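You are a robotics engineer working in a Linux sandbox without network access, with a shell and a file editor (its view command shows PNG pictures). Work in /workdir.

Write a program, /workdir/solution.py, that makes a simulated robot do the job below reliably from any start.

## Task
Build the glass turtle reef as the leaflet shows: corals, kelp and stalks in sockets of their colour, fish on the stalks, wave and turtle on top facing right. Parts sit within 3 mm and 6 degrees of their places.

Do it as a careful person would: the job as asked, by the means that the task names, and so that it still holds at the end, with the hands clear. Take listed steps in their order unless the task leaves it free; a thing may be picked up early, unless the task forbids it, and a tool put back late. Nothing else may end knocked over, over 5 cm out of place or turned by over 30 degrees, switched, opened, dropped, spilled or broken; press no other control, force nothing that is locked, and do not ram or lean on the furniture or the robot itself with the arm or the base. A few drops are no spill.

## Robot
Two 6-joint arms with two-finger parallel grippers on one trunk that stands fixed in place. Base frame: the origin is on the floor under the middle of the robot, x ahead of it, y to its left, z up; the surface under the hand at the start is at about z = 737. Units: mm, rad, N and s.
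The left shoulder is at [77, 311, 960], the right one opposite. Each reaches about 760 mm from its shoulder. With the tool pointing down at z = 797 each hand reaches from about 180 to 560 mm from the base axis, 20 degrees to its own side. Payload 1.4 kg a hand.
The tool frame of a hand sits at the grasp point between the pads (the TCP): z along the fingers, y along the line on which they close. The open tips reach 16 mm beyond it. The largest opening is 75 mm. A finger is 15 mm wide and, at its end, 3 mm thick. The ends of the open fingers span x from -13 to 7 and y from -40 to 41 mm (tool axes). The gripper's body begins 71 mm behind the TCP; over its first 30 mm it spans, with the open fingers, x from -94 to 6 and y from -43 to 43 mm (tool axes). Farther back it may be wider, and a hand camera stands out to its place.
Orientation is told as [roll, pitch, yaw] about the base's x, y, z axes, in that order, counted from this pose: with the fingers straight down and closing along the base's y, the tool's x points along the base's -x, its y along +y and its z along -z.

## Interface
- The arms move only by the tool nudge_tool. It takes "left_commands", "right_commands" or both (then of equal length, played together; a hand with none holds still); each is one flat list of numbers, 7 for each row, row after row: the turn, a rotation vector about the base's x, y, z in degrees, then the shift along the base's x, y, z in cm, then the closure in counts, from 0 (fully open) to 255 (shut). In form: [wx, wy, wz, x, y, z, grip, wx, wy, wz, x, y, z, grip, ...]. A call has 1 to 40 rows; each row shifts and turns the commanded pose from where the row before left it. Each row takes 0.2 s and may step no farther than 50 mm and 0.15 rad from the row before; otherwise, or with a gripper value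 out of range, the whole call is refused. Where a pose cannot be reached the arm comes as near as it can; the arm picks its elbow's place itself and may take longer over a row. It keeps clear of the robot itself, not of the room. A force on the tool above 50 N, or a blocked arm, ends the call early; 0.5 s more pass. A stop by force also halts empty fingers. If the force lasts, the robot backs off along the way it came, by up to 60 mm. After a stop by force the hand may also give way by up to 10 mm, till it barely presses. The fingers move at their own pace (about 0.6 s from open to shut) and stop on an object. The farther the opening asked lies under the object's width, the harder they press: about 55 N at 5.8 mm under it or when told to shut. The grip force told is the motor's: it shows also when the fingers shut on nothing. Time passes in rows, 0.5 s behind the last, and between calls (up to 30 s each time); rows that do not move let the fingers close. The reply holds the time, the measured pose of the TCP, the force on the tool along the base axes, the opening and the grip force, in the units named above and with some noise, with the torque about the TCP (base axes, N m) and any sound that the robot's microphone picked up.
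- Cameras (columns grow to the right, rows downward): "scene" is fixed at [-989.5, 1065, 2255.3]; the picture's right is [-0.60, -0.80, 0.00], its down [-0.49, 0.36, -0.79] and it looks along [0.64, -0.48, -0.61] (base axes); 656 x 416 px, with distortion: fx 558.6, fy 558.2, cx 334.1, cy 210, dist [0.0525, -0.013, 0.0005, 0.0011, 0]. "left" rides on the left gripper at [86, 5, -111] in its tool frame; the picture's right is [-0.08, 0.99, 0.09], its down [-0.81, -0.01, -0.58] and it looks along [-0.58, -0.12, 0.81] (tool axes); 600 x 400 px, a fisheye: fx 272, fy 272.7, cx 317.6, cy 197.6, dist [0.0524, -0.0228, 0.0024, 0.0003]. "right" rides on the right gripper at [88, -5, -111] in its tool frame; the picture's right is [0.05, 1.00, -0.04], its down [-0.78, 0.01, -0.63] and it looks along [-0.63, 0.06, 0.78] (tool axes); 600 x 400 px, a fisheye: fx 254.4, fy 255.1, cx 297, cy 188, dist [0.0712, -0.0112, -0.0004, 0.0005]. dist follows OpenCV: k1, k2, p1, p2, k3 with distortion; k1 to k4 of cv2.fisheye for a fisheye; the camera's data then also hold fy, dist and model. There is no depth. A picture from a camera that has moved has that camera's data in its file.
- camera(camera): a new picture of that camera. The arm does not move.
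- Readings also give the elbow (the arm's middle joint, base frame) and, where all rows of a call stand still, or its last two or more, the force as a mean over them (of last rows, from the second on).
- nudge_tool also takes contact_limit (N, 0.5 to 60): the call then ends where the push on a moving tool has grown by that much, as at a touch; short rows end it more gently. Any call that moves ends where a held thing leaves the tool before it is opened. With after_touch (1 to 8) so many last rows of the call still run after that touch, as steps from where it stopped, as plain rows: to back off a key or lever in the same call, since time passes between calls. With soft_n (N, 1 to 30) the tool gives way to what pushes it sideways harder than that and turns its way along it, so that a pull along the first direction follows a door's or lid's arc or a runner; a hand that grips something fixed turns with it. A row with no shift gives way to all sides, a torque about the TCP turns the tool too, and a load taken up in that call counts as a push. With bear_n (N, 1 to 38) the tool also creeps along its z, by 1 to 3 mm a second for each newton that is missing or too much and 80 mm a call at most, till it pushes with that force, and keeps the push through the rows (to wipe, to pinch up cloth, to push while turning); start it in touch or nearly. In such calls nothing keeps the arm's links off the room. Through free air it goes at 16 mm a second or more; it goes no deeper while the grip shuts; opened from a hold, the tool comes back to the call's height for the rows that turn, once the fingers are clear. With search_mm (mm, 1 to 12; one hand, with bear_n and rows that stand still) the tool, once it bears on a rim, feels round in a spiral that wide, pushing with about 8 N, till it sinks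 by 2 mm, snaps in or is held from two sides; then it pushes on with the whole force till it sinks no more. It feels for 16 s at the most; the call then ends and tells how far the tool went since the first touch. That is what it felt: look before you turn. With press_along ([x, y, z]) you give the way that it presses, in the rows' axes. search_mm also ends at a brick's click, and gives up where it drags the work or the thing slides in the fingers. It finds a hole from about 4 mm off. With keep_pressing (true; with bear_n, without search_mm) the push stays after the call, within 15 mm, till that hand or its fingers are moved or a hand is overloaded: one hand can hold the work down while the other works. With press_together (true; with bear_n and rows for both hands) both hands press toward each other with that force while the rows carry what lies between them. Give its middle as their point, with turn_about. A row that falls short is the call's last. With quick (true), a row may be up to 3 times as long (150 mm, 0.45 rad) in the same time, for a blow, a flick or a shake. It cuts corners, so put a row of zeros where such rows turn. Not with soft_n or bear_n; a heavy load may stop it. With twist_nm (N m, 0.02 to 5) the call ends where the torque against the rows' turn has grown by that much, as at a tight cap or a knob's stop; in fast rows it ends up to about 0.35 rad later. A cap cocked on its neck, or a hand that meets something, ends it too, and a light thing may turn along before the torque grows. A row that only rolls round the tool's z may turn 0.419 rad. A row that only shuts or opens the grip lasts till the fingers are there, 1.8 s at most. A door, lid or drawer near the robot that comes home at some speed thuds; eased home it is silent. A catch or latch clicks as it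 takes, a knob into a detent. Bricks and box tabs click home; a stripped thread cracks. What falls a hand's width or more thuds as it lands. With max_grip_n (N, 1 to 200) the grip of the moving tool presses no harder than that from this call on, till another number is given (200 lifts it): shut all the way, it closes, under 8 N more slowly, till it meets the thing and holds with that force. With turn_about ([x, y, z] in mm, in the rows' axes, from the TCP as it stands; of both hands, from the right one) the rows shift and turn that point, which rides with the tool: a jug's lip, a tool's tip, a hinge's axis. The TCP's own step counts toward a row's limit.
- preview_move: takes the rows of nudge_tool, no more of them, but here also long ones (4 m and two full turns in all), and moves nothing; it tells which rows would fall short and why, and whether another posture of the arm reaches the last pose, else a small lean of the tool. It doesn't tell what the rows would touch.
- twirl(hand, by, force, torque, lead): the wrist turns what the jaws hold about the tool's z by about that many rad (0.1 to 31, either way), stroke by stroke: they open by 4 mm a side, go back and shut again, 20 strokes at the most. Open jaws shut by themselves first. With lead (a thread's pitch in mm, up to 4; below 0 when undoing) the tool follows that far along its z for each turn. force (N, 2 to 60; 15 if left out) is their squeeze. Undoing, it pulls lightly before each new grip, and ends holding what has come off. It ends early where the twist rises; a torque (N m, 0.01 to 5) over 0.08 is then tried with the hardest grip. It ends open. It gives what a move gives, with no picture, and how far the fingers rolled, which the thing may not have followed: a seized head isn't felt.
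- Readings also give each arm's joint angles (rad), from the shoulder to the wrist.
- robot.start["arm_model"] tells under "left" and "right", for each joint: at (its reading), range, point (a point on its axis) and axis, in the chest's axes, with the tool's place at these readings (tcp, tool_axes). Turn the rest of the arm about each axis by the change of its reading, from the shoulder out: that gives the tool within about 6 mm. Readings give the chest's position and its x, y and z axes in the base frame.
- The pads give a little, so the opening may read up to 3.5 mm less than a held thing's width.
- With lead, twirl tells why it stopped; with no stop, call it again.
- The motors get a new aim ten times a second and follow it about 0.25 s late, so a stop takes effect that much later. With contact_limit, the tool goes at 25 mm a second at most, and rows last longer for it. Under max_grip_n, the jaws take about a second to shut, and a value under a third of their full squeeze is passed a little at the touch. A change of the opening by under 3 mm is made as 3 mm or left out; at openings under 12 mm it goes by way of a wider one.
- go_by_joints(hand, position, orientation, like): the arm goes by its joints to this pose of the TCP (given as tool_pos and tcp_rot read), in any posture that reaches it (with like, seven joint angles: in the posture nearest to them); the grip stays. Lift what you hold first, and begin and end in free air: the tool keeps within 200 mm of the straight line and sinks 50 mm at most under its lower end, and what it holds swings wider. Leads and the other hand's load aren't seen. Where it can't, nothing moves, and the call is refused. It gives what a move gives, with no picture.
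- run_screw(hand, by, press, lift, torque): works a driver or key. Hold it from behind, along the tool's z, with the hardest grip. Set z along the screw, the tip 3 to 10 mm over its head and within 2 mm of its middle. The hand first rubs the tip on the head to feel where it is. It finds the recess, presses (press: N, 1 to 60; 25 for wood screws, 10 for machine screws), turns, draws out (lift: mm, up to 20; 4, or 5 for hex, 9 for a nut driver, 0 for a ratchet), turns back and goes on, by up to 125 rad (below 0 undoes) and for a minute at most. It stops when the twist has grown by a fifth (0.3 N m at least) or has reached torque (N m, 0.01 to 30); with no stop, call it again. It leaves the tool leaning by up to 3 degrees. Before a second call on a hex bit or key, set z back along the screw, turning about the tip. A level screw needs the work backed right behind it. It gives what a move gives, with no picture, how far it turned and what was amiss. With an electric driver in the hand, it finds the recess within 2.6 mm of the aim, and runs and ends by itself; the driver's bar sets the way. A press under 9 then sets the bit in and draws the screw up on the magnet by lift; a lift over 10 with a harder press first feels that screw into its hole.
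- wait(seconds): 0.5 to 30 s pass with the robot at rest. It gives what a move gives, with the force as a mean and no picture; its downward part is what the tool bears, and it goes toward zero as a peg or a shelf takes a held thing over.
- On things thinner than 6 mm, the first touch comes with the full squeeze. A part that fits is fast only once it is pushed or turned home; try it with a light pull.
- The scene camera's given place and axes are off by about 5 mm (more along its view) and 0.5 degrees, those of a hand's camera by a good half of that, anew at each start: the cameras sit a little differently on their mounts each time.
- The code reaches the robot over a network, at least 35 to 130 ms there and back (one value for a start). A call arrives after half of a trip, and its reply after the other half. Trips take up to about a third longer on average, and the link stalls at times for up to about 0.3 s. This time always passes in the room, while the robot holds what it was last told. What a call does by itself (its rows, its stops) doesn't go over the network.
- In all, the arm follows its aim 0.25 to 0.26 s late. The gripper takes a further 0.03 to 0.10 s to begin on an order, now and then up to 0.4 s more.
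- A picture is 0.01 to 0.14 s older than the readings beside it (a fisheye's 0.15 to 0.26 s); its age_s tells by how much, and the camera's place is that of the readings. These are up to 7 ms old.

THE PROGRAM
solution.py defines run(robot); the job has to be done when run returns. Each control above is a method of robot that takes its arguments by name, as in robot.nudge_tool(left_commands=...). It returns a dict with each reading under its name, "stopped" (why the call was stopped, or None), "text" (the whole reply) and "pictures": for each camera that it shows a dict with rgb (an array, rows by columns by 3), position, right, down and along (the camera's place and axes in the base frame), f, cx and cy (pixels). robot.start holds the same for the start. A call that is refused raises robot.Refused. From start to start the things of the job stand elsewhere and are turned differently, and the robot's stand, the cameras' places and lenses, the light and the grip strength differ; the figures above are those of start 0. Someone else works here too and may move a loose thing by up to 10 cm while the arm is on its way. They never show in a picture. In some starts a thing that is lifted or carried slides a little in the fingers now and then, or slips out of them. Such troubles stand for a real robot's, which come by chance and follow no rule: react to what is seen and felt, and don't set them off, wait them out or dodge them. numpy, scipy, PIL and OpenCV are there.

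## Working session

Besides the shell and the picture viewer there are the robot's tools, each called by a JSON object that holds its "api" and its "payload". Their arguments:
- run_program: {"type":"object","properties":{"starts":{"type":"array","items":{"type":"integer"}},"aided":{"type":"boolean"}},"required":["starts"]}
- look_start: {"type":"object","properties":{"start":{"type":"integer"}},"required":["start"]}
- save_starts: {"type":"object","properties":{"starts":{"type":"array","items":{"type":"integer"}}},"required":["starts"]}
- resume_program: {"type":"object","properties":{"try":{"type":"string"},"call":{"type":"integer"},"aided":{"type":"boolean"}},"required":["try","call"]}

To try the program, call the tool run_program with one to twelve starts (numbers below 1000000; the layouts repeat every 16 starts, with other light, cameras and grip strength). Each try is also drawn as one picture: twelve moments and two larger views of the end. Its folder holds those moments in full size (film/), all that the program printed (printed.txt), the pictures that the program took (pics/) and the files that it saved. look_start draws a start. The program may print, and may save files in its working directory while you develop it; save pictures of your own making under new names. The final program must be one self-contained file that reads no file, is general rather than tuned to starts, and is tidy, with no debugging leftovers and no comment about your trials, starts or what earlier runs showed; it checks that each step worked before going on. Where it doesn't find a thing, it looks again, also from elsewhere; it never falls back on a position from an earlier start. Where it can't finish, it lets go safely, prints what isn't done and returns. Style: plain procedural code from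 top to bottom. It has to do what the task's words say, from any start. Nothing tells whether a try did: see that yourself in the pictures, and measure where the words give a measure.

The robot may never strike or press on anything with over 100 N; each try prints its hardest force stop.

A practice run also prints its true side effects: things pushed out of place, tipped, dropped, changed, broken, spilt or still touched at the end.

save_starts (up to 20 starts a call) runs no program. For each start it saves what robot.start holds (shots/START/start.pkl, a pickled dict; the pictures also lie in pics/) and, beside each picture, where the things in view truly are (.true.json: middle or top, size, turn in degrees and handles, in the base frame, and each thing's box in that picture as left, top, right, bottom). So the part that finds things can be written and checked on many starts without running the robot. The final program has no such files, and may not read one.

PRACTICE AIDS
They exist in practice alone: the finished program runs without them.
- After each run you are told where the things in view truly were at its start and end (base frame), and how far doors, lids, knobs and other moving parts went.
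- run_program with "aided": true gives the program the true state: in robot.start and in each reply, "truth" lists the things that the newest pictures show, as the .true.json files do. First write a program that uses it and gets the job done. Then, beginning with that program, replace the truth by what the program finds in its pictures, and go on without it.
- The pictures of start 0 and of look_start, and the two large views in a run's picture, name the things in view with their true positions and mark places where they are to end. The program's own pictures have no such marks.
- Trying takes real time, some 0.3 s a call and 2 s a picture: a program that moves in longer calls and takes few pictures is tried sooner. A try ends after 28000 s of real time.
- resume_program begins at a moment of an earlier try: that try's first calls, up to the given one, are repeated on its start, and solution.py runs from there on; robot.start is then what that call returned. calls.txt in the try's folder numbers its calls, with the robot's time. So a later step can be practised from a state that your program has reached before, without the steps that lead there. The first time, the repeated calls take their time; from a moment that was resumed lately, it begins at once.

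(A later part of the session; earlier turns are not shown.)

```bash
cd /workdir && cat src/f_move.py src/g_plan.py
```

```text
# ---------------------------------------------------------------- moving


def counts(gap):
    return float(np.clip(round(255 - gap * 3.375), 0, 255))


def follow_load(hand):
    """Keeps the pose of what a hand holds up to date, and notices when it has slipped out."""
    thing = ARM[hand]["held"]
    if thing and opening(hand) < min(3.5, 0.5 * thing["width"]):
        note("DROPPED", thing["kind"], thing["pose"][:3, 3])  # DEV
        ARM[hand]["held"] = None
        lose(thing)
    elif thing:
        thing["pose"] = tool_now(hand) @ thing["seat"]


def rows_for(hand, path):
    rows = []
    for last, aim in zip([ARM[hand]["command"], *path], path):
        step = difference(aim, last)
        rows += [*np.degrees(step[:3]).round(4), *(step[3:] / 10).round(4), ARM[hand]["grip"]]
    return {hand + "_commands": [float(value) for value in rows]}


def in_reach(hand, path):
    """Asks the robot whether the arm can go through these poses without meeting itself or a joint's end."""
    thinned = path[::-(len(path) // 40 + 1)][::-1]
    text = JOB["robot"].preview_move(**rows_for(hand, thinned))["text"]
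    "fall short" in text and note("PREVIEW", text)  # DEV
    return "fall short" not in text


def play(hand, path, rest=1, **options):
    """Runs through poses of the motors, one a row; True if the hand was not stopped on the way."""
    arm = ARM[hand]
    path = list(path) or [arm["command"]]
    path += [path[-1]] * rest
    for first in range(0, len(path), 40):
        part, q = path[first:first + 40], arm_joints(hand, read_pose(hand))[0]
        JOB["reading"] = JOB["robot"].nudge_tool(**rows_for(hand, part), **options)
        arm["command"] = part[-1]
        arm["slack"] = np.clip(arm["slack"] + q - arm_joints(hand, read_pose(hand))[0], -PLAY, PLAY)
        lag = difference(arm["command"], read_pose(hand))
        note(" move", hand, len(part), "at", tool_now(hand)[:3, 3], "lag", lag[3:], "%.1f" % np.degrees(np.linalg.norm(lag[:3])), "F", JOB["reading"][hand + "_wrist_force"], "gap", opening(hand), JOB["reading"][hand + "_grasp_force"], JOB["reading"]["stopped"] or "", extra_text(JOB["reading"]))  # DEV
        for each in HANDS:
            follow_load(each)
        if JOB["reading"]["stopped"] or "out of reach" in JOB["reading"]["text"] or np.linalg.norm(lag[3:]) > 25:
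            arm["command"] = read_pose(hand)
            return False
    return True


def motor_pose(hand, tool):
    """The pose to command so that the tool truly gets to this pose on the board."""
    q = motor_joints(hand, nudged(tool, -local_error(hand, tool)))[0]
    link = arm_joints(hand, read_pose(hand))[0] + ARM[hand]["slack"]
    return arm_chain(hand, q - np.clip(ARM[hand]["slack"] + 3 * (link - q), -PLAY, PLAY))[-1]


def line(a, b, stride, twist=0.1):
    """Poses from a (left out) to b, at most stride mm and twist rad apart."""
    way = difference(b, a)
    count = int(max(1, np.ceil(np.linalg.norm(way[3:]) / stride), np.ceil(np.linalg.norm(way[:3]) / twist)))
    return [nudged(a, way * k / count) for k in range(1, count + 1)]


def glide(hand, tool, stride=10.0, rest=1, **options):
    """A straight move to a pose on the board."""
    return play(hand, line(ARM[hand]["command"], motor_pose(hand, tool), stride), rest, **options)


def settle(hand, tool, spot, within):
    """Leads the command on past the joints' friction, till the spot that rides with the tool is where it should be."""
    rider = apply(inverse(tool), spot)
    for k in range(5):
        miss = spot - apply(tool_now(hand), rider)
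        step = board_from_base(hand)[:3, :3].T @ np.clip(0.8 * miss, -2.5, 2.5)
        if np.linalg.norm(miss * (1, 1, 0.7)) < within or k == 4 or not play(hand, [shifted(ARM[hand]["command"], step)]):
            return np.linalg.norm(miss)


def grip(hand, gap, **options):
    ARM[hand]["grip"] = counts(gap)
    return play(hand, [], 2, **options)


# ---------------------------------------------------------------- keeping clear
# Everything that is in the way goes into a map of heights over the board, one cell a millimetre.

MAP_CORNER = np.array([-680, -640])
MAP_CELLS = (1020, 1280)
MARGINS = (1, 2, 4, 7, 12)
ARM_GAP = 25
BACK_OFF = 45.0


def stamp(heights, hull):
    """Raises the map to the top of a convex body."""
    low = np.clip(np.floor(hull[:, :2].min(0)).astype(int) - MAP_CORNER, 0, MAP_CELLS)
    high = np.clip(np.ceil(hull[:, :2].max(0)).astype(int) - MAP_CORNER + 1, 0, MAP_CELLS)
    faces = ConvexHull(np.r_[hull, hull - 100 * EZ], qhull_options="QJ").equations
    faces = faces[faces[:, 2] > -1e-3].astype(np.float32)
    cells = np.moveaxis(np.mgrid[low[0]:high[0], low[1]:high[1]], 0, -1).astype(np.float32) + np.float32(MAP_CORNER)
    top = ((0.3 - cells @ faces[:, :2].T - faces[:, 3]) / np.maximum(faces[:, 2], 1e-5)).min(-1)
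    window = heights[low[0]:high[0], low[1]:high[1]]
    np.maximum(window, top, out=window)


@lru_cache(4)
def heights_for(board):
    heights = np.empty(MAP_CELLS, np.float32)
    ahead = np.arange(MAP_CELLS[0])[:, None] + MAP_CORNER[0] - LEAFLET_FOOT * board[4]
    heights[:] = TABLE_TOP + np.clip(ahead * np.tan(np.radians(60)), 0, LEAFLET_HEIGHT)
    for hull in FIXTURES:
        stamp(heights, hull * board[4])
    for hull in [PLATFORM, MAST] + [drum((60, 50)) + foot for foot in ARM_FOOT.values()]:
        stamp(heights, apply(board_from_base(None, np.array(board)), hull))
    return heights


def fixed_heights():
    """The table, the leaflet, the board and the robot's own platform and mast."""
    grain = np.array([3, 20, 3, 0.01, 0.004])
    return heights_for(tuple(np.round(JOB["fit"][:5] / grain) * grain))


def height_at(heights, points):
    cells = (points[..., :2] - (MAP_CORNER - 0.5).astype(np.float32)).astype(np.int32)
    return heights[cells[..., 0].clip(0, MAP_CELLS[0] - 1), cells[..., 1].clip(0, MAP_CELLS[1] - 1)]


def obstacles(but=None):
    """Height maps of all that stands about, widened by each of the margins."""
    heights = fixed_heights().copy()
    for thing in known_things(but):
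        if not thing["hand"]:
            for hull in hulls_of(thing):
                stamp(heights, hull)
    for thing in JOB["things"]:
        if thing["pose"] is None:
            heights = np.maximum(heights, 125 if thing["kind"] == "wave" else 65)
    return [cv2.dilate(heights, (np.hypot(*np.mgrid[-m:m + 1, -m:m + 1]) < m + 0.5).astype(np.uint8)) for m in MARGINS]


def skin(hull, pitch):
    """Points all over a convex body, about a pitch apart."""
    shares = np.mgrid[0:41, 0:41].reshape(2, -1).T / 40
    shares = np.c_[shares, 1 - shares.sum(1)][shares.sum(1) <= 1]
    points = np.vstack([shares @ hull[face] for face in ConvexHull(hull).simplices])
    points = points[np.argsort(-np.linalg.norm(points - hull.mean(0), axis=1))]
    return np.r_[hull, points[np.unique((points // pitch).astype(int) @ (1, 1000, 1000000), return_index=True)[1]]]


FINGER_SKIN = np.r_[skin(np.array(FINGER_HULLS[0], float), 3.5), skin(np.array(FINGER_HULLS[1], float), 8)]
BODY_SKIN = np.vstack([skin(hull, 10) for hull in (box_corners((-97, -46, -101), (10, 46, -62)), WRIST_HULLS[2])]
                      + [skin(hull, 20) for hull in WRIST_HULLS[:2]])
CAMERA_SWEEP = skin(box_corners((70, -20, -175), (102, 20, -130)), 12)
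LINK_SKINS = {1: skin(block(40, 45, 100, 300), 40), 2: skin(box_corners((-95, -40, 0), (-25, 40, 280)), 35),
              3: skin(box_corners((-110, -36, 0), (30, 36, 110)), 25)}


def hand_skin(gap, load=None):
    """Points all over the hand, and over the load that it holds, in the tool's axes."""
    finger = FINGER_SKIN + EY * gap / 2
    return np.vstack([finger, finger * (1, -1, 1), BODY_SKIN] + ([] if load is None else [load]))


def load_skin(hand):
    thing = ARM[hand]["held"]
    return thing and np.vstack([skin(hull, 6) for hull in hulls_of(thing, thing["seat"])])


def arm_skin(hand, q, points):
    """Points on the board that cover an arm at these joint readings, with these points of its tool."""
    links = [(board_from_base(hand) @ link).astype(np.float32) for link in arm_chain(hand, q + joint_errors(hand, q))]
    return np.concatenate([apply(links[k], cloud) for k, cloud in {6: points, **LINK_SKINS}.items()], -2)


def clearance(maps, points, above):
    """For each cloud of points, how many of the margins it keeps while it stays this far above everything."""
    level = np.zeros(len(points), int)
    for k, heights in enumerate(maps):
        still = level == k
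        level[still] += (points[still, :, 2] - above > height_at(heights, points[still])).all(1)
    return level


def joints_now(hand):
    return arm_joints(hand, ARM[hand]["command"])[0]


def arm_tree(hand):
    return cKDTree(arm_skin(hand, joints_now(hand), hand_skin(opening(hand), load_skin(hand))[::3]))


def apart(tree, points):
    """How far each cloud of points stays from the other arm."""
    return np.minimum(tree.query(points[:, ::7], distance_upper_bound=60)[0].min(1), 60)


def near_head(points):
    x, y, z = apply(inverse(board_from_base()), points[points[..., 2] > 550]).T
    return ((x < 130) & (abs(y) < 160) & (z > 1370)).any()


def joint_path(hand, stops):
    """Joint readings from stop to stop, close enough together for a row each."""
    path = []
    for a, b in zip(stops, stops[1:]):
        tools = arm_chain(hand, np.linspace(a, b, 9))[-1]
        steps = inverse(tools[:-1]) @ tools[1:]
        rows = max(np.linalg.norm(steps[:, :3, 3], axis=1).max() / 24,
                   np.linalg.norm(turn_vector(steps[:, :3, :3]), axis=1).max() / 0.11)
        path += list(np.linspace(a, b, int(8 * rows) + 2)[1:])


def route(hand, goal, maps):
    """Poses on a way by the joints that keeps above the things and off the robot itself, or None."""
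    ends, tree, random = np.array([joints_now(hand), goal]), arm_tree(other_hand(hand)), JOB["random"]
    points, tools = hand_skin(opening(hand), load_skin(hand)), arm_chain(hand, ends)[-1]
    backed = arm_joints(hand, shifted(tools, -BACK_OFF * tools[:, :3, 2]))[0]
    levels, gaps = clearance(maps, arm_skin(hand, ends, points), 3), apart(tree, arm_skin(hand, ends, points))
    best, least, refusals = None, np.inf, 0
    for k in range(90):
        vias = (backed if k > 3 and k % 2 == 0 else ends) - np.array([0, 0.12, 0.04, 0, 0, 0]) * (k % 4 if k < 12 else 3)
        if k > 4:
            vias += random.normal(size=(2, 6)) * (0.25, 0.25, 0.25, 0.4, 0.3, 0.3) * min(k / 15, 1)
        stops = np.r_[ends[:1], np.clip(vias, JOINT_LOW + 0.02, JOINT_HIGH - 0.02), ends[1:]] if k else ends
        path = joint_path(hand, stops)
        poses, rows = arm_chain(hand, path)[-1], np.arange(len(path))
        cloud = arm_skin(hand, np.r_[path, (path + np.r_[ends[:1], path[:-1]]) / 2], points)
        level = clearance(maps, cloud, 12)
        cost = 0.1 * len(path) + ((len(maps) - level) ** 2).sum() / 10
        keep_off = np.minimum(np.minimum(gaps[0] + 5 * rows, gaps[1] + 5 * rows[::-1]) - 3, ARM_GAP)
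        if (cost < least and (clearance(maps, cloud[level < 3], 2) >= min(3, *levels)).all()
                and not near_head(cloud) and abs(arm_joints(hand, poses)[0] - path).max() < 0.01
                and (apart(tree, cloud[:len(path)]) > keep_off).all()):
            if in_reach(hand, poses):
                best, least = poses, cost
            else:
                refusals += 1
        if refusals > 4 or best is not None and (k >= 30 or least <= 0.1 * len(best) + 6 * (k >= 3)):
            break
    note("route", hand, k, "%.1f" % least, None if best is None else len(best), levels, gaps)  # DEV
    return best


def travel(hand, goal, rest=3, may_park=True):
    """Takes an arm to these joint readings; the other arm makes way if it has to. True if it got there."""
    there = arm_skin(hand, np.linspace(joints_now(hand), goal, 6)[1:], hand_skin(60, load_skin(hand)))
    if may_park and apart(arm_tree(other_hand(hand)), there).min() < 45:
        park(other_hand(hand))
    path = route(hand, goal, obstacles())
    if path is None and may_park and park(other_hand(hand)):
        path = route(hand, goal, obstacles())
    if path is None or not play(hand, path, rest):
        return False
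    lag = difference(path[-1], read_pose(hand))
    if np.linalg.norm(lag[3:]) < 10 and np.linalg.norm(lag[:3]) < 0.045:
        return True
    ARM[hand]["command"] = read_pose(hand)
    return play(hand, line(read_pose(hand), path[-1], 10), rest)


def park(hand, may_ask=True):
    """Takes an arm to its own side, after the other arm if that lies across its way."""
    goal = np.array([0.7 if hand == "left" else -0.7, -0.2, 1.7, 1.1, 0, 0])
    return travel(hand, goal, 0, False) or may_ask and park(other_hand(hand), False) and park(hand, False)


def viewpoints(hand, spot, distance, earlier, thing, slope):
    """Joint readings from which the hand's camera sees a spot well, from another side than the earlier views."""
    random, count, seat = JOB["random"], 40000, camera_seat(hand)
    toward = apply(inverse(board_from_base(hand)), spot) - ARM_FOOT[hand]
    q = random.uniform((-0.9, 0, 1.5, -0.1, -1.4, -1.95), (0.9, 0, 1.5, 2.2, 1.4, 1.95), (count, 6))
    q[:, 0] += np.arctan2(toward[1], toward[0])
    tools, sight = true_pose(hand, q), open_sight(hand, ARM[hand]["lens"])
    border = cv2.distanceTransform(np.pad(sight, 1), cv2.DIST_L2, 3)[1:-1, 1:-1]
    aims = random.choice(ARM[hand]["rays"][border > (90 if thing and thing["kind"] == "wave" else 55)], count)
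    sights = (tools[:, :3, :3] @ seat[:3, :3] @ aims[..., None])[..., 0]
    ranges = distance * (1 + 1.8 * random.random(count) ** 2)
    tools[:, :3, 3] = spot - sights * ranges[:, None] - tools[:, :3, :3] @ seat[:3, 3]
    q, room = motor_joints(hand, tools)
    maps, tree, points = obstacles(), arm_tree(other_hand(hand)), hand_skin(opening(hand))
    rough = apply(tools.astype(np.float32), points[::50])
    some = np.flatnonzero((room > 0.04) & (clearance(maps[-1:], rough, 15) > 0))
    some = some[apart(tree, rough[some]) > ARM_GAP + 8]
    pixels = project(ARM[hand]["lens"], apply(inverse(tools[some] @ seat), EDGES[::16, :3] * size()))
    cost = (3 * np.log(ranges[some]) + 1.5 * (np.arcsin(-sights[some, 2]) - slope) ** 2 + 0.7 * aims[some, 0] ** 2
            - 5 * np.minimum(sample(sight.astype(np.float32), pixels).mean(1), 0.3)
            + 0.06 * abs(q[some] - joints_now(hand)).sum(1)
            + 2 * np.maximum(sights[some, 1] * np.sign(ARM_FOOT[hand][1]), 0) ** 2)
    for view in earlier:
        cost += 2 * (sights[some] @ unit(spot - view["camera"][:3, 3])) ** 4
    if thing and thing["kind"] == "fish" and thing["pose"] is not None:
        cost += (sights[some] @ thing["pose"][:3, 0]) ** 2
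    screens = obstacles(thing)[1] if thing else fixed_heights()
    for few in np.array_split(some[np.argsort(cost)], len(some) // 60 + 1):
        lines = spot - sights[few, None] * np.linspace(12, ranges[few], 50).T[..., None]
        few = few[(clearance([screens], lines, 1) > 0) & (tree.query(lines[:, 3:], distance_upper_bound=9)[0].min(1) > 9)]
        cloud = arm_skin(hand, q[few].reshape(-1, 6), points)
        yield from q[few[(clearance(maps[-1:], cloud, 15) > 0) & (apart(tree, cloud) > ARM_GAP + 8)][:1]]


def look_at(hand, spot, distance, earlier=(), thing=None, slope=0.9):
    """A list with a picture of a spot by this hand, or an empty one if it can't get a view of it."""
    if ARM[hand]["held"]:
        return []
    barred = []
    for goal in islice(viewpoints(hand, np.asarray(spot, float), distance, earlier, thing, slope), 40):
        if len(barred) < 8 and all(abs(goal - other)[:5].max() > 0.4 for other in barred):
            if travel(hand, goal, may_park=False):
                return [look(hand)]
            barred.append(goal)
    return []


def nearer_hand(spot):
    return HANDS[int(apply(inverse(board_from_base()), spot)[1] < 0)]


def rack_poses(kind):
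    return pose(None, (RACK_ENTRIES - EZ * DEPTHS[kind]) * size())
```

```bash
cd /workdir && grep -E "look (left|right)" runs/027_start173/notes.txt | awk -F'[][]' '$2>=1615 && $2<=1725 {printf "%s ", $2}'; echo; cat dev/show.py | head -50; grep -E "^\[(161[89]|162[0-9])\]" runs/027_start173/notes.txt | cut -c1-200
```

```text
1617 1618 1621 1624 1628 1633 1654 1658 1661 1664 1670 1673 1676 1679 1684 1688 1691 1694 1697 1700 1703 1706 1711 1715 1719 1722 
# usage: show.py run kind half res call call ... (views with the outline of the nearest thing of that kind as believed after the call)
exec(open('dev/lib.py').read())
args=sys.argv[1:]; ims=[]; S=int(os.environ.get('S',250))
for a in ' '.join(args).split(' + '):
    run,kind,half,*calls=a.split(); half=float(half); R=restore('runs/'+run,True); V=R['views']
    for c in calls:
        i=min(range(len(V)),key=lambda i:abs(V[i]['call']-int(c.rstrip('n')))); v=ready(V[i])
        if "," not in kind and not any(t["kind"]==kind and t["pose"] is not None for t in v["things"]): continue
        if ',' in kind: p=np.array(eval(kind),float); ts=[t for t in v['things'] if t['pose'] is not None and np.linalg.norm(middle_of(t)-p)<half]
        else:
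            ts=[min([t for t in v['things'] if t['kind']==kind and t['pose'] is not None],key=lambda t:(not t['hand'])*1e3+min(np.linalg.norm(middle_of(t)-x[:3,3]) for x in (v['tool'],v['other']['tool'])))]; p=middle_of(ts[0])
        ims.append(label(overlay(v,[] if c[-1]=='n' else ts,p,half,S/2/half)[:S,:S],'%d%s %s'%(v['call'],v['hand'][0],(v['camera'][:3,3]-p).round().astype(int))))
mont(ims,min(len(ims),1300//S),'tmp/m.png')
[1618] look left 151/213  [-0.11  0.01  0.02  0.07  0.38  0.37] 
[1618] CONFIRM fish 2 share 0.88 [ 0.77 -0.91 -0.42 -0.61 -0.14 -0.52]
[1618] STEP 17 True
[1618] PLAN 18 wave 15.3 [-211.57  117.3    -0.13] ['right', 31.93, None, '']
[1619] route left 1 2.7 27 [5 5] [60. 60.]
[1620]  move left 30 at [-204.     57.54   97.59] lag [ 0.91 -0.39  0.04] 0.5 F [-0.4, -0.2, 0.3] gap 24.6 0.0  
[1621] look left 80/145  [-0.04 -0.17  0.04  0.34 -0.64 -0.53] 
[1622] route right 0 0.9 9 [5 5] [60.   34.32]
[1623]  move right 12 at [-189.4   -55.58   79.67] lag [-0.7   5.47 -1.2 ] 1.0 F [0.5, 0.5, -0.8] gap 24.6 0.0  
[1624] look right 114/181  [-0.03 -0.17  0.03  1.11 -0.13 -0.7 ] 
[1626] route left 4 1.7 17 [5 5] [32.13 33.21]
[1627]  move left 20 at [-160.98   40.99   85.57] lag [ 1.11 -0.87 -2.39] 0.8 F [1.0, 0.5, 0.2] gap 24.6 0.1  
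[1628] look left 99/144  [ 0.01 -0.15  0.01  0.48  0.63  0.06] 
[1628] CONFIRM wave 3 share 0.57 [-0.04  3.17 -1.16 -0.3   0.33 -1.42]
[1628]    guess 0.9 0.52 [-0.21 -0.95  0.21]
[1628]    guess 0.8 0.31 [-0.21 -0.79  0.58]
[1628]    guess 0.8 0.29 [-0.03 -0.92  0.38]
[1628]    guess 0.7 0.22 [ 0.34 -0.79  0.51]
[1628]    guess 0.6 0.16 [0.41 0.82 0.41]
[1628] search wave [-224.05   62.2    19.17] share 0.52 [-211.87  117.59   -1.77] up [-0.21 -0.95  0.21] x [ 0.98 -0.21  0.03]
[1628] PLAN 18 wave 15.4 [-211.87  117.63   -1.55] ['right', 31.93, None, '']
[1629] route left 0 2.4 24 [5 5] [33.21 60.  ]
```

View /workdir/runs/027_start173/film.png

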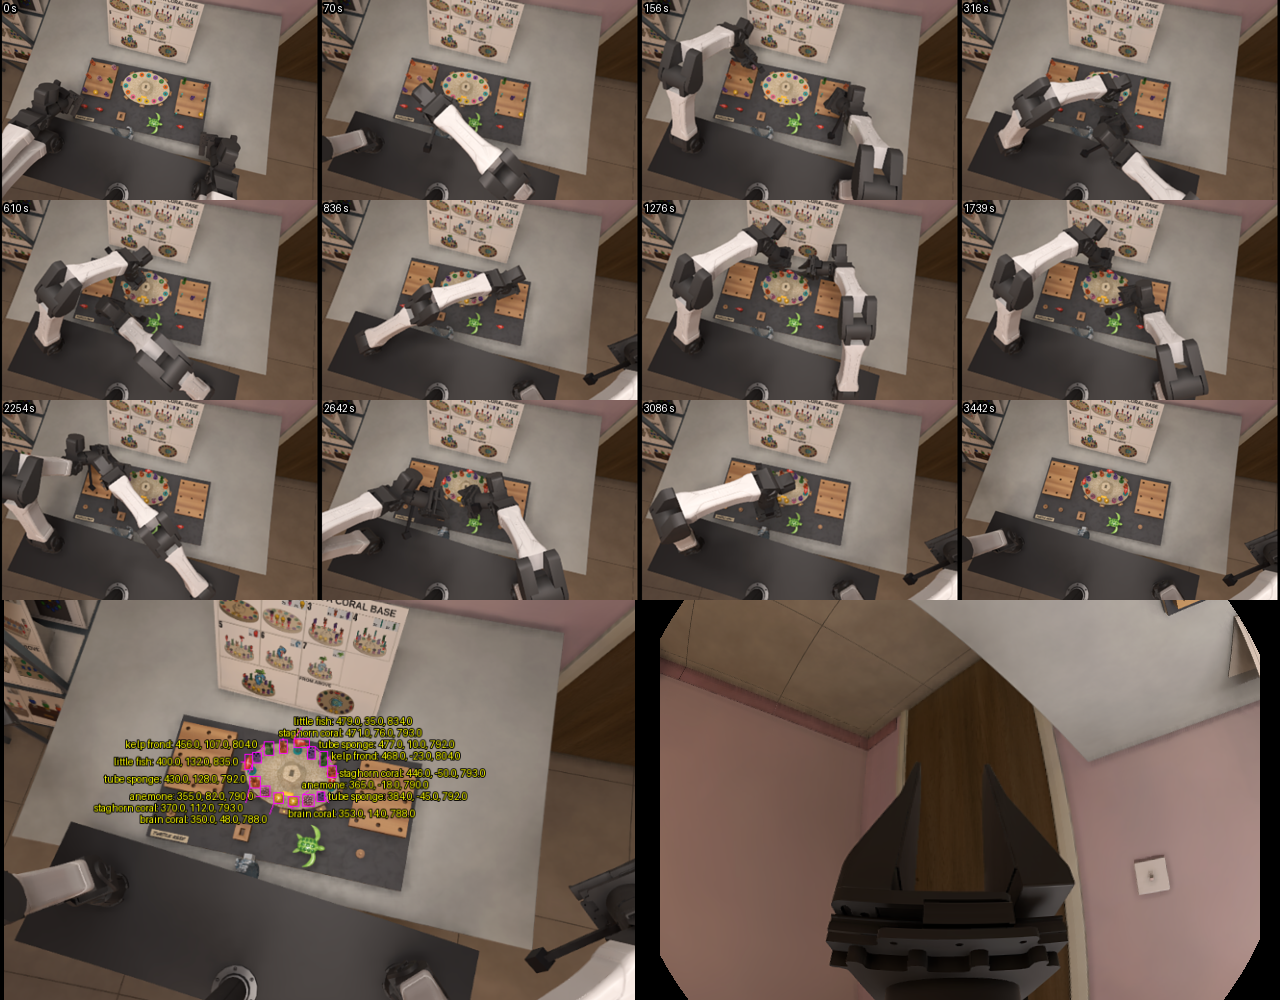

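```bash
cd /workdir && export OMP_NUM_THREADS=1 && S=320 python3 dev/show.py 027_start173 -215,65,20 85 1621 1624 1628 1633 1654n 1658n 1661n 1664n 1697n 1700n 1703n 1706n
```

```text
(no output)
```

View /workdir/tmp/m.png

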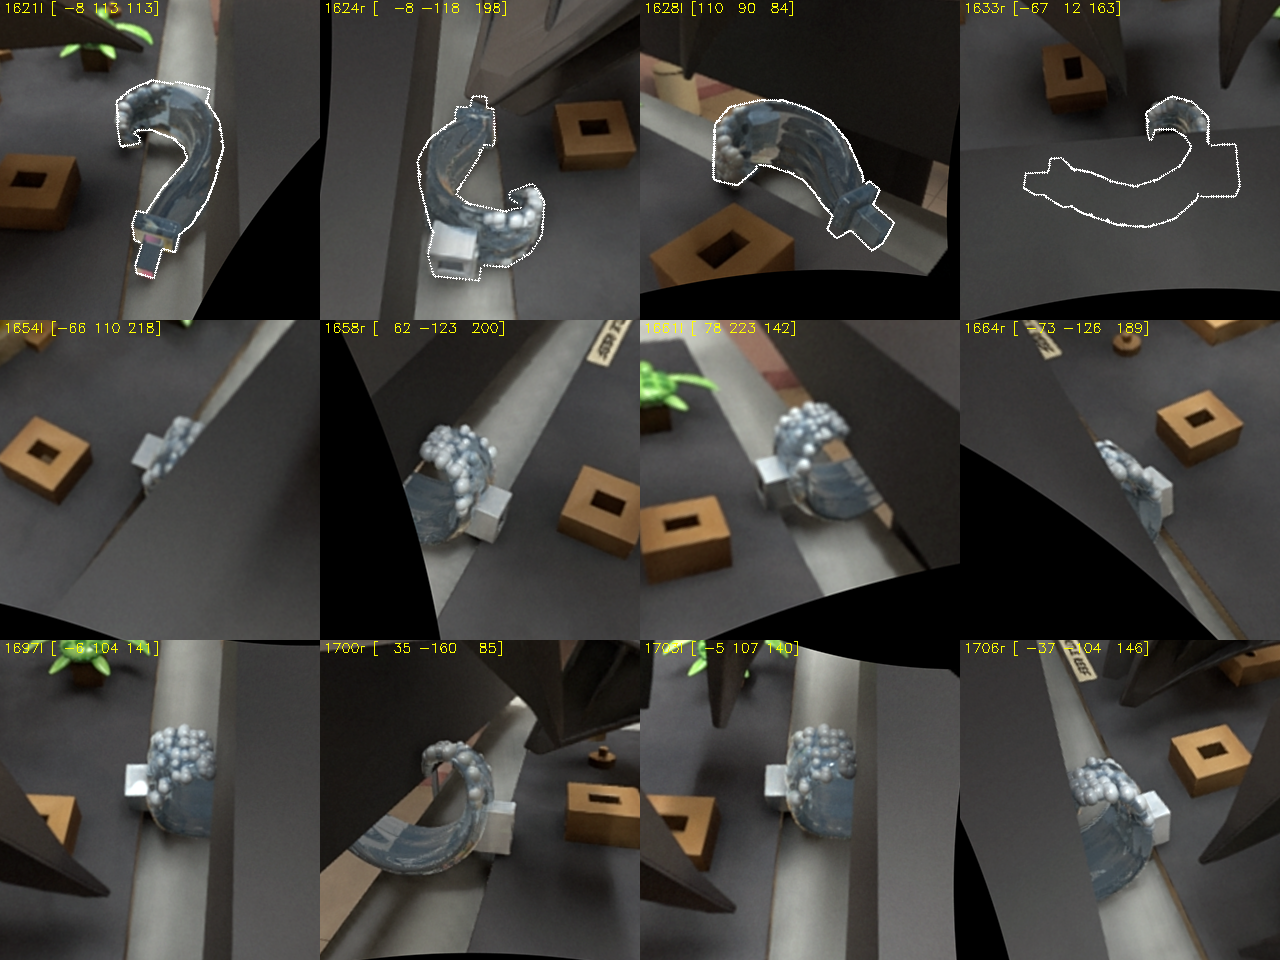

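```bash
cd /workdir && cat src/e_find.py
```

```text
# ---------------------------------------------------------------- finding the parts
# A thing is a dict: its kind, its pose on the board (None while that is not known) and whether it is built in.

LEAST_SHARE = dict(dict.fromkeys(SHAPES, 0.3), wave=0.38)


def ramp(value, width):
    return np.clip(0.5 + value / width, 0, 1)


def balance(view):
    """Takes the light's strength and the camera's colour cast out of a picture, by the surfaces that it has shown."""
    history, free, light = ARM[view["hand"]]["colours"], free_sight(view), [1.0]
    for name, xs, ys, z in (("mat", range(-175, -85, 12), range(0, 281, 16), 0),
                            ("sand", range(-20, 31, 5), (50, 60, 70), BASE_TOP),
                            ("wood", (-45, -33, -21, 21, 33, 45), range(160, 275, 12), RACK_TOP)):
        spots = np.array([(x, y * side, z) for x in xs for y in ys for side in (-1, 1)]) * size()
        pixels = project(view, apply(inverse(view["camera"]), spots))
        pixels = pixels[sample(free, pixels) > 0.99]
        if len(pixels) > 25 and view["located"]:
            history[name].append(np.median(sample(view["image"], pixels), 0) + 0.1)
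            light.append(history[name][-1].sum() / np.median(history[name], 0).sum())
    seen = {}
    for name in history:
        colours = np.array(history[name] or [COLOURS[name]])
        seen[name] = np.median(colours / colours[:, 1:2], 0) * np.median(colours[:, 1])
    gain = np.divide(COLOURS["mat"], seen["mat"])
    gain *= np.sqrt(sum(COLOURS["sand"]) / (gain @ seen["sand"])) / np.clip(np.median(light), 0.7, 1.4)
    red, green, blue = gain * seen["wood"]
    tint = WOOD_HUE / 60 - (green - blue) / max(red - blue, 20)
    view["image"] = np.maximum(view["image"] @ np.float32(gain[:, None] * [[1, tint, 0], [0, 1, 0], [0, -tint, 1]]), 0)


def hue_gap(a, b):
    return (a - b + 180) % 360 - 180


def blueness(image):
    return np.log(image + 12) @ np.float32((-1, 0.3, 0.7))


def likeness(image, colour):
    """How well, from 0 to 1, pixels have a part's colour."""
    hue, saturation, value = np.moveaxis(cv2.cvtColor(image, cv2.COLOR_RGB2HSV), -1, 0)
    if colour == "white":
        return ramp(0.33 - saturation, 0.06) * ramp(value - 55, 20)
    if colour == "glass":
        return ramp(blueness(image) - 0.065, 0.07) * ramp(42 - abs(hue - 212), 12)
    middle, usual, half, least = JOB["hues"][colour]
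    unlike_wood = abs(hue_gap(hue, WOOD_HUE)) + 60 * np.maximum(saturation - 0.65, 0)
    margin = np.minimum(half, unlike_wood) - abs(hue_gap(hue, middle))
    return ramp(margin, 4) * ramp(saturation - least * usual, 0.15) * ramp(saturation * value - 18, 12)


def shade_at(views, spot):
    """The hue and the saturation that the pictures show at a spot."""
    shades = [np.float32([COLOURS["wood"]])]
    for view in views:
        pixels = project(view, apply(inverse(view["camera"]), spot * size() + 2.5 * BALL))
        shades.append(sample(view["image"], pixels)[sample(view["sight"], pixels) > 0])
    hue, saturation, _ = cv2.cvtColor(np.vstack(shades)[None], cv2.COLOR_RGB2HSV)[0].T
    return np.median(hue_gap(hue, 0)), np.median(saturation)


def learn_colours(views):
    """The warm colours lie close to the wood's and differ from kit to kit: takes them from the parts themselves."""
    for colour, spots in (("pink", RACK_ENTRIES + 5 * EZ), ("orange", RACK_ENTRIES + 4 * EZ),
                          ("yellow", RACK_ENTRIES + 15 * EZ), ("red", FISH_STANDS + 15 * EZ)):
        seen = np.array([shade_at(views, spot) for spot in spots])
        gain = (np.minimum(np.linalg.norm((seen - (WOOD_HUE, 0.52)) / (3, 0.1), axis=1), 3)
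                - np.linalg.norm((seen - HUES[colour][:2]) / (HUES[colour][2] / 2, 0.15), axis=1))
        if gain.max() > 0:
            JOB["hues"][colour] = (*seen[(gain > 0) & (gain >= np.sort(gain)[-2])].mean(0), *HUES[colour][2:])
    note("hues", {colour: (round(h), round(s, 2)) for colour, (h, s, _, _) in JOB["hues"].items()})  # DEV


def hulls_of(thing, place=None):
    return [apply(thing["pose"] if place is None else place, piece["hull"] * size()) for piece in SHAPES[thing["kind"]]]


def known_things(but=None):
    return [thing for thing in JOB["things"] if thing["pose"] is not None and thing is not but]


def free_sight(view, thing=None, place=None):
    """The pixels in which neither a hand nor another part hides a thing at this place, or the board."""
    back, other = inverse(view["camera"]), view["other"]
    hulls = [apply(back @ other["tool"], hull) for hull in hand_hulls(other["gap"]) + WRIST_HULLS]
    behind = np.linalg.norm(middle_of(thing, back @ place)) if thing else np.inf
    for near in known_things(thing):
        if np.linalg.norm(apply(back, middle_of(near))) < behind or thing and colour_of(near) == colour_of(thing):
            hulls += hulls_of(near, back @ near["pose"])
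    if thing:
        hulls += [apply(back, (drum((11, BASE_TOP)) + np.r_[socket, 0]) * size())
                  for socket, colour in zip(SOCKETS, RINGS) if colour == colour_of(thing)]
    hidden = cv2.dilate(paint(np.zeros_like(view["sight"]), view, hulls), np.ones((3, 3)))
    return (view["sight"] * (1 - hidden)).astype(np.float32)


def colour_of(thing):
    return SHAPES[thing["kind"]][0]["colour"]


def middle_of(thing, place=None):
    return apply(thing["pose"] if place is None else place, CORES[thing["kind"]].mean(0) * size())


def outline(view, thing, place):
    """Points of a thing that lie on its rim in this picture, with the rim's normals and the points' weights."""
    local, rows = inverse(view["camera"]) @ place, []
    for piece in SHAPES[thing["kind"]]:
        pixels = project(view, apply(local, piece["hull"] * size())).astype(np.float32)
        ring = cv2.convexHull(pixels, returnPoints=False)[:, 0]
        ring = np.r_[ring, ring[0]]
        sides = np.diff(pixels[ring], axis=0)
        way = np.r_[0, np.linalg.norm(sides, axis=1).cumsum()]
        spots = np.arange(0.7, way[-1], 2.0)
        points = np.column_stack([np.interp(spots, way, c) for c in piece["hull"][ring].T * size()])
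        normals = unit(sides)[np.searchsorted(way, spots) - 1, ::-1] * (1, -1)
        rows.append(np.c_[points, normals, np.full(len(spots), piece["weight"])])
    rows = np.vstack(rows)
    body = paint(np.zeros(view["sight"].shape, np.float32), view, hulls_of(thing, local))
    rim = sample(body, project(view, apply(local, rows[:, :3])) + 2 * rows[:, 3:5]) < 0.3
    return rows[rim & (rows[:, 5] > 0)]


def creases(view, place):
    """The same for the edges of the wave's saddle that face the camera."""
    local, points = inverse(view["camera"]) @ place, CREASES[:, :3] * size()
    toward = unit(inverse(local)[:3, 3] - points)
    along = unit(project(view, apply(local, points + 0.1 * CREASES[:, 3:6])) - project(view, apply(local, points)))
    facing = np.maximum((toward * CREASES[:, 6:9]).sum(1), (toward * CREASES[:, 9:]).sum(1)) > 0.2
    return np.c_[points, along[:, ::-1] * (1, -1), np.ones(len(points))][facing]


def edge_odds(view, rows, colour, place, free, reach):
    """Along the normal of each rim point, in half pixels: the odds that the rim lies there, or nan where it is hidden."""
    pixels, normals = project(view, apply(inverse(view["camera"]) @ place, rows[:, :3])), rows[:, 3:5]
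    grid = pixels[:, None] + normals[:, None] * np.arange(-reach - 2, reach + 2.01, 0.5)[:, None]
    if not len(rows):
        return np.zeros((0, 4 * reach + 1))
    profile = sum(sample(view["image"], grid + normals[:, None, ::-1] * (k, -k)) for k in (-1, 0, 1)) / 3
    slope = np.linalg.norm(profile[:, 2:-6] - profile[:, 6:-2], axis=2)
    if colour == "glass":
        tint = ndimage.uniform_filter1d(np.tanh((blueness(profile) - 0.05) / 0.1), 5, axis=1)
        sharp = slope / (slope + 0.15 * ndimage.uniform_filter1d(profile.mean(2) + 12, 13, axis=1)[:, 4:-4])
        odds = np.exp(5.5 * sharp + 0.7 * tint[:, :-8] - 2.2 * tint[:, 7:-1] - 5.2)
    else:
        inside = likeness(profile, colour)
        deeper = ndimage.maximum_filter1d(inside, 5, axis=1)
        odds = slope / 4 * ((inside[:, :-8] + inside[:, 8:] if colour == "white" else deeper[:, :-8] - inside[:, 8:]) > 0.3)
    visible = sample(free, grid) > 0.99
    summit = ndimage.maximum_filter1d(slope >= ndimage.maximum_filter1d(slope, 3, axis=1, mode="constant", cval=1e9), 3, axis=1)
    return np.where(visible[:, :-8] & visible[:, 8:], odds * summit, np.nan)


def rim_odds(view, thing, place, free, reach):
    """The points on a thing's rim in a picture, and the odds along their normals."""
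    parts = [(outline(view, thing, place), colour_of(thing))]
    if thing["kind"] == "wave":
        parts.append((creases(view, place), "white"))
    rows = np.vstack([rows for rows, _ in parts])
    odds = np.vstack([edge_odds(view, rows, colour, place, free, reach) for rows, colour in parts])
    points = apply(place, rows[:, :3])
    bare = points[:, 2] > height_at(fixed_heights(), points) - 2
    return rows[bare], odds[bare]


def find_rim(view, thing, place, free, reach):
    """The rim points that show, each with the pixel where its edge is seen, and the weight of all in sight."""
    rows, odds = rim_odds(view, thing, place, free, reach)
    expected = np.isfinite(odds[:, 2 * reach])
    odds = np.nan_to_num(odds)
    score = odds * np.exp(-np.linspace(-1, 1, odds.shape[1]) ** 2)
    offset = 0.5 * peak(odds, score.argmax(1)) - reach
    seen = project(view, apply(inverse(view["camera"]) @ place, rows[:, :3])) + rows[:, 3:5] * offset[:, None]
    return np.c_[rows, seen][expected & (score.max(1) > 1)], rows[expected, 5].sum()


def slide_rim(thing, place, views, frees, guess, doubt, reach):
    """Of many poses round this one, that in which the most of the rim lies on edges."""
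    gains, slopes = [], []
    for view, free in zip(views, frees):
        rows, odds = rim_odds(view, thing, place, free, reach)
        points, chance = apply(place, rows[:, :3]), np.nan_to_num(odds)
        chance = ndimage.maximum_filter1d(chance / (chance.max(1, keepdims=True) + 1), 3, axis=1)
        gain = ndimage.gaussian_filter1d(np.where(np.isnan(odds), 0, chance - 0.15), 1 + reach / 12, axis=1)
        gains.append(np.pad(gain, ((0, 0), (1, 1))) * rows[:, 5:])
        slope = edge_misses(view, view["camera"], points, 0, rows[:, 3:5])[1]
        slopes.append(np.c_[np.cross(points - place[:3, 3], slope), slope])
    gains, slopes, hold = np.vstack(gains), np.vstack(slopes), np.linalg.inv(doubt)
    random, middle, scatter = np.random.default_rng(0), np.zeros(6), doubt * (reach / 10) ** 2
    for count in (4000, 1000, 500, 500):
        steps = np.r_[random.multivariate_normal(middle, scatter, count, method="cholesky"), np.zeros((1, 6))]
        cells = np.clip(2 * (steps @ slopes.T + reach) + 1.5, 0, 4 * reach + 2).astype(int)
        off = steps + difference(place, guess)
        costs = 1.5 * np.sqrt((off @ hold * off).sum(1)) - gains[np.arange(len(gains)), cells].sum(1)
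        best = steps[np.argsort(costs)[:30]]
        middle, scatter = best[0], np.cov(best.T) + 0.05 * scatter
    return nudged(place, middle)


def doubt_about(place, pivot, spreads):
    """The covariance of a pose that may have turned about a pivot and shifted, by so much in the pivot's axes."""
    slopes = block_diag(pivot[:3, :3], pivot[:3, :3]) * spreads
    slopes[3:, :3] = np.cross(slopes[:3, :3].T, place[:3, 3] - pivot[:3, 3]).T
    return slopes @ slopes.T


def fit_thing(thing, guess, views, doubt):
    """Lays a thing's outline on the pictures. Gives the pose, its covariance and the share of the rim that fits."""
    place, swell = guess, 0.0
    hold = np.linalg.inv(block_diag(doubt, 0.3 ** 2))
    frees = [free_sight(view, thing, guess) for view in views]
    for reach in (22, 10):
        place = slide_rim(thing, place, views, frees, guess, doubt, reach)
    for reach in (4, 3, 2):
        rims = [find_rim(view, thing, place, free, reach) for view, free in zip(views, frees)]
        for _ in range(4):
            firmness, pull, fitting = hold.copy(), hold @ np.r_[difference(place, guess), swell], 0
            for view, (rows, _) in zip(views, rims):
                points = apply(place, rows[:, :3])
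                miss, slope = edge_misses(view, view["camera"], points, rows[:, 6:], rows[:, 3:5])
                slopes, miss = np.c_[np.cross(points - place[:3, 3], slope), slope, np.ones(len(miss))], miss + swell
                weight = rows[:, 5] / (1 + (miss / (0.6 * reach)) ** 2) ** 2 / (0.5 * reach) ** 2
                firmness += slopes.T @ (slopes * weight[:, None])
                pull += slopes.T @ (weight * miss)
                fitting += rows[abs(miss) < 1.3, 5].sum()
            step = -np.linalg.solve(firmness, pull)
            place, swell = nudged(place, step), swell + step[6]
    return place, np.linalg.inv(firmness)[:6, :6], fitting / (sum(expected for _, expected in rims) + 3)


def evidence(view, colour, free, blur):
    """A map that is 1 where a colour shows, -1 where it does not, and 0 where that is hidden, dark or blurred."""
    image = cv2.GaussianBlur(view["image"], (0, 0), 0.7)
    seen = likeness(image, colour)
    unseen = (1 - cv2.dilate(seen, np.ones((3, 3)))) * ramp(image.max(2) - 45, 20)
    return cv2.GaussianBlur((seen - unseen) * free, (0, 0), blur)


def support(views, maps, points):
    """What the pictures together say for these points having the colour; a no counts more, a far picture less."""
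    total = 0
    for view, seen in zip(views, maps):
        local = apply(inverse(view["camera"]).astype(np.float32), points)
        value = sample(seen, project(view, local)) / np.maximum((local ** 2).sum(-1) / 330 ** 2, 1)
        total = total + np.where(value < 0, 1.5 * value, value)
    return total


def presence(thing, views, poses):
    """For each pose, how well the pictures show the thing's colour in its place: 1 at best, 0 if they can't tell."""
    points = apply(poses, CORES[thing["kind"]] * size())
    frees = [free_sight(view, thing, poses[0]) for view in views]
    maps = [evidence(view, colour_of(thing), free, 1.0) for view, free in zip(views, frees)]
    bare = points[..., 2] > height_at(fixed_heights(), points) + 1
    return (support(views, maps, points) * bare).mean(1) / ((support(views, frees, points) * bare).mean(1) + 0.1)


def at_rest(thing, place):
    """The pose that a thing seen in this pose must have: home in its hole, or a peg with its foot down and its y level."""
    foot, up = place[:3, 3], place[:3, 2]
    if thing["kind"] == "stalk" and up[2] < 0:
        foot, up = foot + up * STALK_LENGTH * size(), -up
    holes = dict(dict.fromkeys(PEGS, np.r_[RACK_ENTRIES, SOCKET_ENTRIES]), wave=(MOUND_SLOT, WAVE_STAND))
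    for hole in holes.get(thing["kind"], ()):
        home = (hole - EZ * DEPTHS[thing["kind"]]) * size()
        if up[2] > 0.9 and np.linalg.norm(foot + 22 * (up - EZ) - home) < 4.5:
            return pose(None if thing["kind"] in PEGS else turn(EZ * np.copysign(np.pi / 2, place[1, 0])), home)
    if thing["kind"] not in PEGS:
        return place
    level = unit(np.cross(EZ, up + 1e-6 * EX))
    return pose(np.c_[np.cross(level, up), level, up] if up[2] < 0.95 else turn(level * np.arccos(min(up[2], 1))), foot)


def in_hole(thing):
    foot = thing["pose"][:3, 3]
    return thing["pose"][2, 2] > 0.95 and foot[2] < height_at(fixed_heights(), foot) - 6


def on_stalk(thing):
    return (thing["kind"] == "fish" and not thing["hand"] and thing["pose"][2, 2] > 0.9
            and abs(thing["pose"][2, 3] / size() - STALK_TOP + DEPTHS["fish"]) < 3)


def fit_on_stalk(fish, views):
    """Fits a fish that sits loosely on a loose stalk. It rests either level or tipped toward its tail."""
    socket = min(SOCKETS * size(), key=lambda socket: np.linalg.norm(socket - fish["pose"][:2, 3]))
    axes, fits = turn(EZ * np.arctan2(fish["pose"][1, 0], fish["pose"][0, 0])), []
    foot, top = (pose(axes, np.r_[socket, z * size()]) for z in (STALK_PIVOT, STALK_TOP))
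    guesses = [top @ pose(turn(-EY * tip), -8 * tip * EX) @ pose(None, -EZ * DEPTHS["fish"] * size()) for tip in (0, 0.135)]
    for guess in guesses if len(views) > 1 else [fish["pose"]]:
        doubt = doubt_about(guess, foot, [0.015, 0.025, 0, 0.4, 0.4, 0.6]) + doubt_about(guess, top, [0.02, 0.03, 0.15, 0, 0, 0])
        fits.append(fit_thing(fish, guess, views, doubt))
    return fits[-int(np.mean([fit[0][2, 0] for fit in fits]) > 0.082)]


def confirm(thing, views):
    """Checks that a thing is still where it is believed to be, and corrects its pose.

    Gives the share of it that fits, or 0 if it is not there; it is then lost, unless a hand holds it.
    """
    before, loose = thing["pose"], [0.03, 0.03, 0.1, 1.5, 1.5, 1]
    if in_hole(thing):
        loose = [0.012, 0.012, 0.02, 0.3, 0.3, 0.5] if thing["kind"] == "wave" else [0.03, 0.03, 0.1, 0.3, 0.3, 1]
    for last in (False, True):
        if thing["kind"] in PEGS and in_hole(thing) and thing["kind"] != "stalk":
            place, share = before, 0.5 + presence(thing, views, before[None])[0] / 2
        elif on_stalk(thing):
            place, _, share = fit_on_stalk(thing, views)
        else:
            place, _, share = fit_thing(thing, before, views, np.diag(loose) ** 2)
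        note("CONFIRM", thing["kind"], len(views), "share %.2f" % share, difference(place, before) * [57, 57, 57, 1, 1, 1])  # DEV
        if share > LEAST_SHARE[thing["kind"]]:
            thing["pose"] = place
            if thing["hand"]:
                thing["seat"] = inverse(tool_now(thing["hand"])) @ place
            return share
        if not last:
            views = views + look_at(other_hand(views[0]["hand"]), middle_of(thing), 150, views, thing, 0.6)
    if not thing["hand"]:
        lose(thing)
    return 0


def lose(thing):
    if thing["pose"] is not None:
        thing.update(spot=middle_of(thing), pose=None, hand=None, goal=None)


def lay_on(core, blob, axes):
    """From each of many turns, the nearest pose in which a part's core and a cloud of points cover each other."""
    poses = pose(axes, blob.mean(0) - axes @ core.mean(0))
    for _ in range(10):
        local = apply(inverse(poses).astype(np.float32), blob)
        squares = (local ** 2).sum(2)[..., None] - 2 * local @ core.T + (core ** 2).sum(1)
        a = np.concatenate([core[squares.argmin(2)], np.tile(core, (len(poses), 1, 1))], 1)
        b = np.concatenate([np.tile(blob, (len(poses), 1, 1)), blob[squares.argmin(1)]], 1)
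        u, _, v = np.linalg.svd((b - b.mean(1, keepdims=True)).swapaxes(1, 2) @ a)
        u[..., 2] *= np.linalg.det(u @ v)[:, None]
        poses = pose(u @ v, b.mean(1) - (u @ v @ a.mean(1)[..., None])[..., 0])
    return poses


def search_thing(thing, views):
    """Looks for a thing anywhere on the table, lying any way. Gives its pose, or None, and the share that fits."""
    thing["pose"], random = None, JOB["random"]
    core, colour = (CORES[thing["kind"]] * size()).astype(np.float32), colour_of(thing)
    centre = pose(None, core.mean(0))
    core = core - core.mean(0)
    radius = np.linalg.norm(core, axis=1).max()
    rings = [(drum((12.5, BASE_TOP)) + np.r_[place, 0]) * size() for place in SOCKETS]
    frees = [paint(free_sight(view), view, [apply(inverse(view["camera"]), ring) for ring in rings], 0) for view in views]
    maps = [evidence(view, colour, free, 0.6 + core.std() / 15) for view, free in zip(views, frees)]
    ground, pitch = fixed_heights(), 3.0 + radius // 45
    spots = np.moveaxis(np.mgrid[-320:125:pitch, -380:380:pitch, 3:1.7 * radius + 12:1.5 * pitch], 0, -1)
    floor = height_at(ground, spots)
    spots[..., 2] += floor
    votes = np.maximum(support(views, maps, spots) - 1, 0) * (floor < 50)
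    for _ in range(3):
        mass = ndimage.gaussian_filter(votes, 0.5 * core.std() / pitch, mode="constant")
        close = np.linalg.norm(spots - spots.reshape(-1, 3)[mass.argmax()], axis=-1) < 1.7 * radius
        if (votes[close] > 0).sum() < 5:
            break
        blob = random.choice(spots[close], 80, p=np.float64(votes[close]) / np.float64(votes[close]).sum())
        votes[close] = 0
        faces = Rotation.create_group("O").as_matrix()
        resting = pose(np.vstack([turn(EZ * yaw) @ faces for yaw in np.arange(6) * np.pi / 12]), blob.mean(0))
        corners = apply(resting, np.vstack(hulls_of(thing, inverse(centre))))
        resting[:, 2, 3] -= (corners[..., 2] - height_at(np.where(ground < 50, ground, TABLE_TOP), corners)).min(1)
        poses = np.r_[resting, lay_on(core, blob, Rotation.random(150, random).as_matrix())]
        for keep, stride in ((len(poses), 0.1), (80, 0.06), (40, 0.03)):
            poses, scores = poses[:keep], np.full(keep, -np.inf)
            for k in range(int(170 / np.sqrt(keep))):
                steps = random.normal(size=(keep, 6)) * np.r_[0.4, 0.4, 1, np.array([2, 2, 0.7]) * core.std()]
                tried = nudged(poses, (k > 0) * stride * steps)
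                points = apply(tried.astype(np.float32), core)
                score = np.where(points[..., 2] > height_at(ground, points), support(views, maps, points), -2).mean(1)
                poses[score > scores], scores = tried[score > scores], np.maximum(score, scores)
            poses, scores = poses[np.argsort(-scores)], -np.sort(-scores)
        fits = []
        while len(poses) and len(fits) < 5 and scores[0] > -1:
            place = poses[0] @ inverse(centre)
            place, _, share = fit_thing(thing, place, views, doubt_about(place, poses[0], [0.12] * 3 + [2.5] * 3))
            points = apply(place @ centre, core)
            fits.append((place, share * (points[:, 2] + DEPTHS[thing["kind"]] > height_at(ground, points)).mean()))
            unlike = (poses[:, :3, :3] * poses[0, :3, :3]).sum((1, 2)) < 2.8
            note("   guess %.1f %.2f" % (scores[0], fits[-1][1]), fits[-1][0][:3, 2])  # DEV
            poses, scores = poses[unlike], scores[unlike]
        place, share = max(fits, key=lambda fit: fit[1], default=(None, 0))
        note("search", thing["kind"], blob.mean(0), "share %.2f" % share, *([] if place is None else [place[:3, 3], "up", place[:3, 2], "x", place[:3, 0]]))  # DEV
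        if share > LEAST_SHARE[thing["kind"]]:
            return at_rest(thing, place), share
    return None, 0


def find_pegs(views):
    """Tells which peg stands in which hole of the racks."""
    pegs = [thing for thing in JOB["things"] if thing["kind"] in PEGS and thing["pose"] is None]
    if not pegs:
        return
    frees, scores = [free_sight(view) for view in views], {}
    for peg in pegs:
        if peg["kind"] not in scores:
            points = apply(rack_poses(peg["kind"]), CORES[peg["kind"]] * size())
            points = points[:, points[0, :, 2] > RACK_TOP * size() + 1]
            maps = [evidence(view, colour_of(peg), free, 0.5) for view, free in zip(views, frees)]
            scores[peg["kind"]] = support(views, maps, points).mean(1) / (support(views, frees, points).mean(1) + 0.3)
    empty = [all(np.linalg.norm(thing["pose"][:2, 3] - hole * size()) > 8 for thing in known_things()) for hole in RACK_HOLES]
    gains = np.array([np.maximum(scores[peg["kind"]] + (0.3 if peg["spot"] is None else -0.2), 0) * empty for peg in pegs])
    for k, hole in zip(*linear_sum_assignment(gains, maximize=True)):
        note("peg", pegs[k]["kind"], hole, "%.2f" % scores[pegs[k]["kind"]][hole])  # DEV
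        if gains[k, hole] > 0:
            pegs[k]["pose"] = rack_poses(pegs[k]["kind"])[hole]
```

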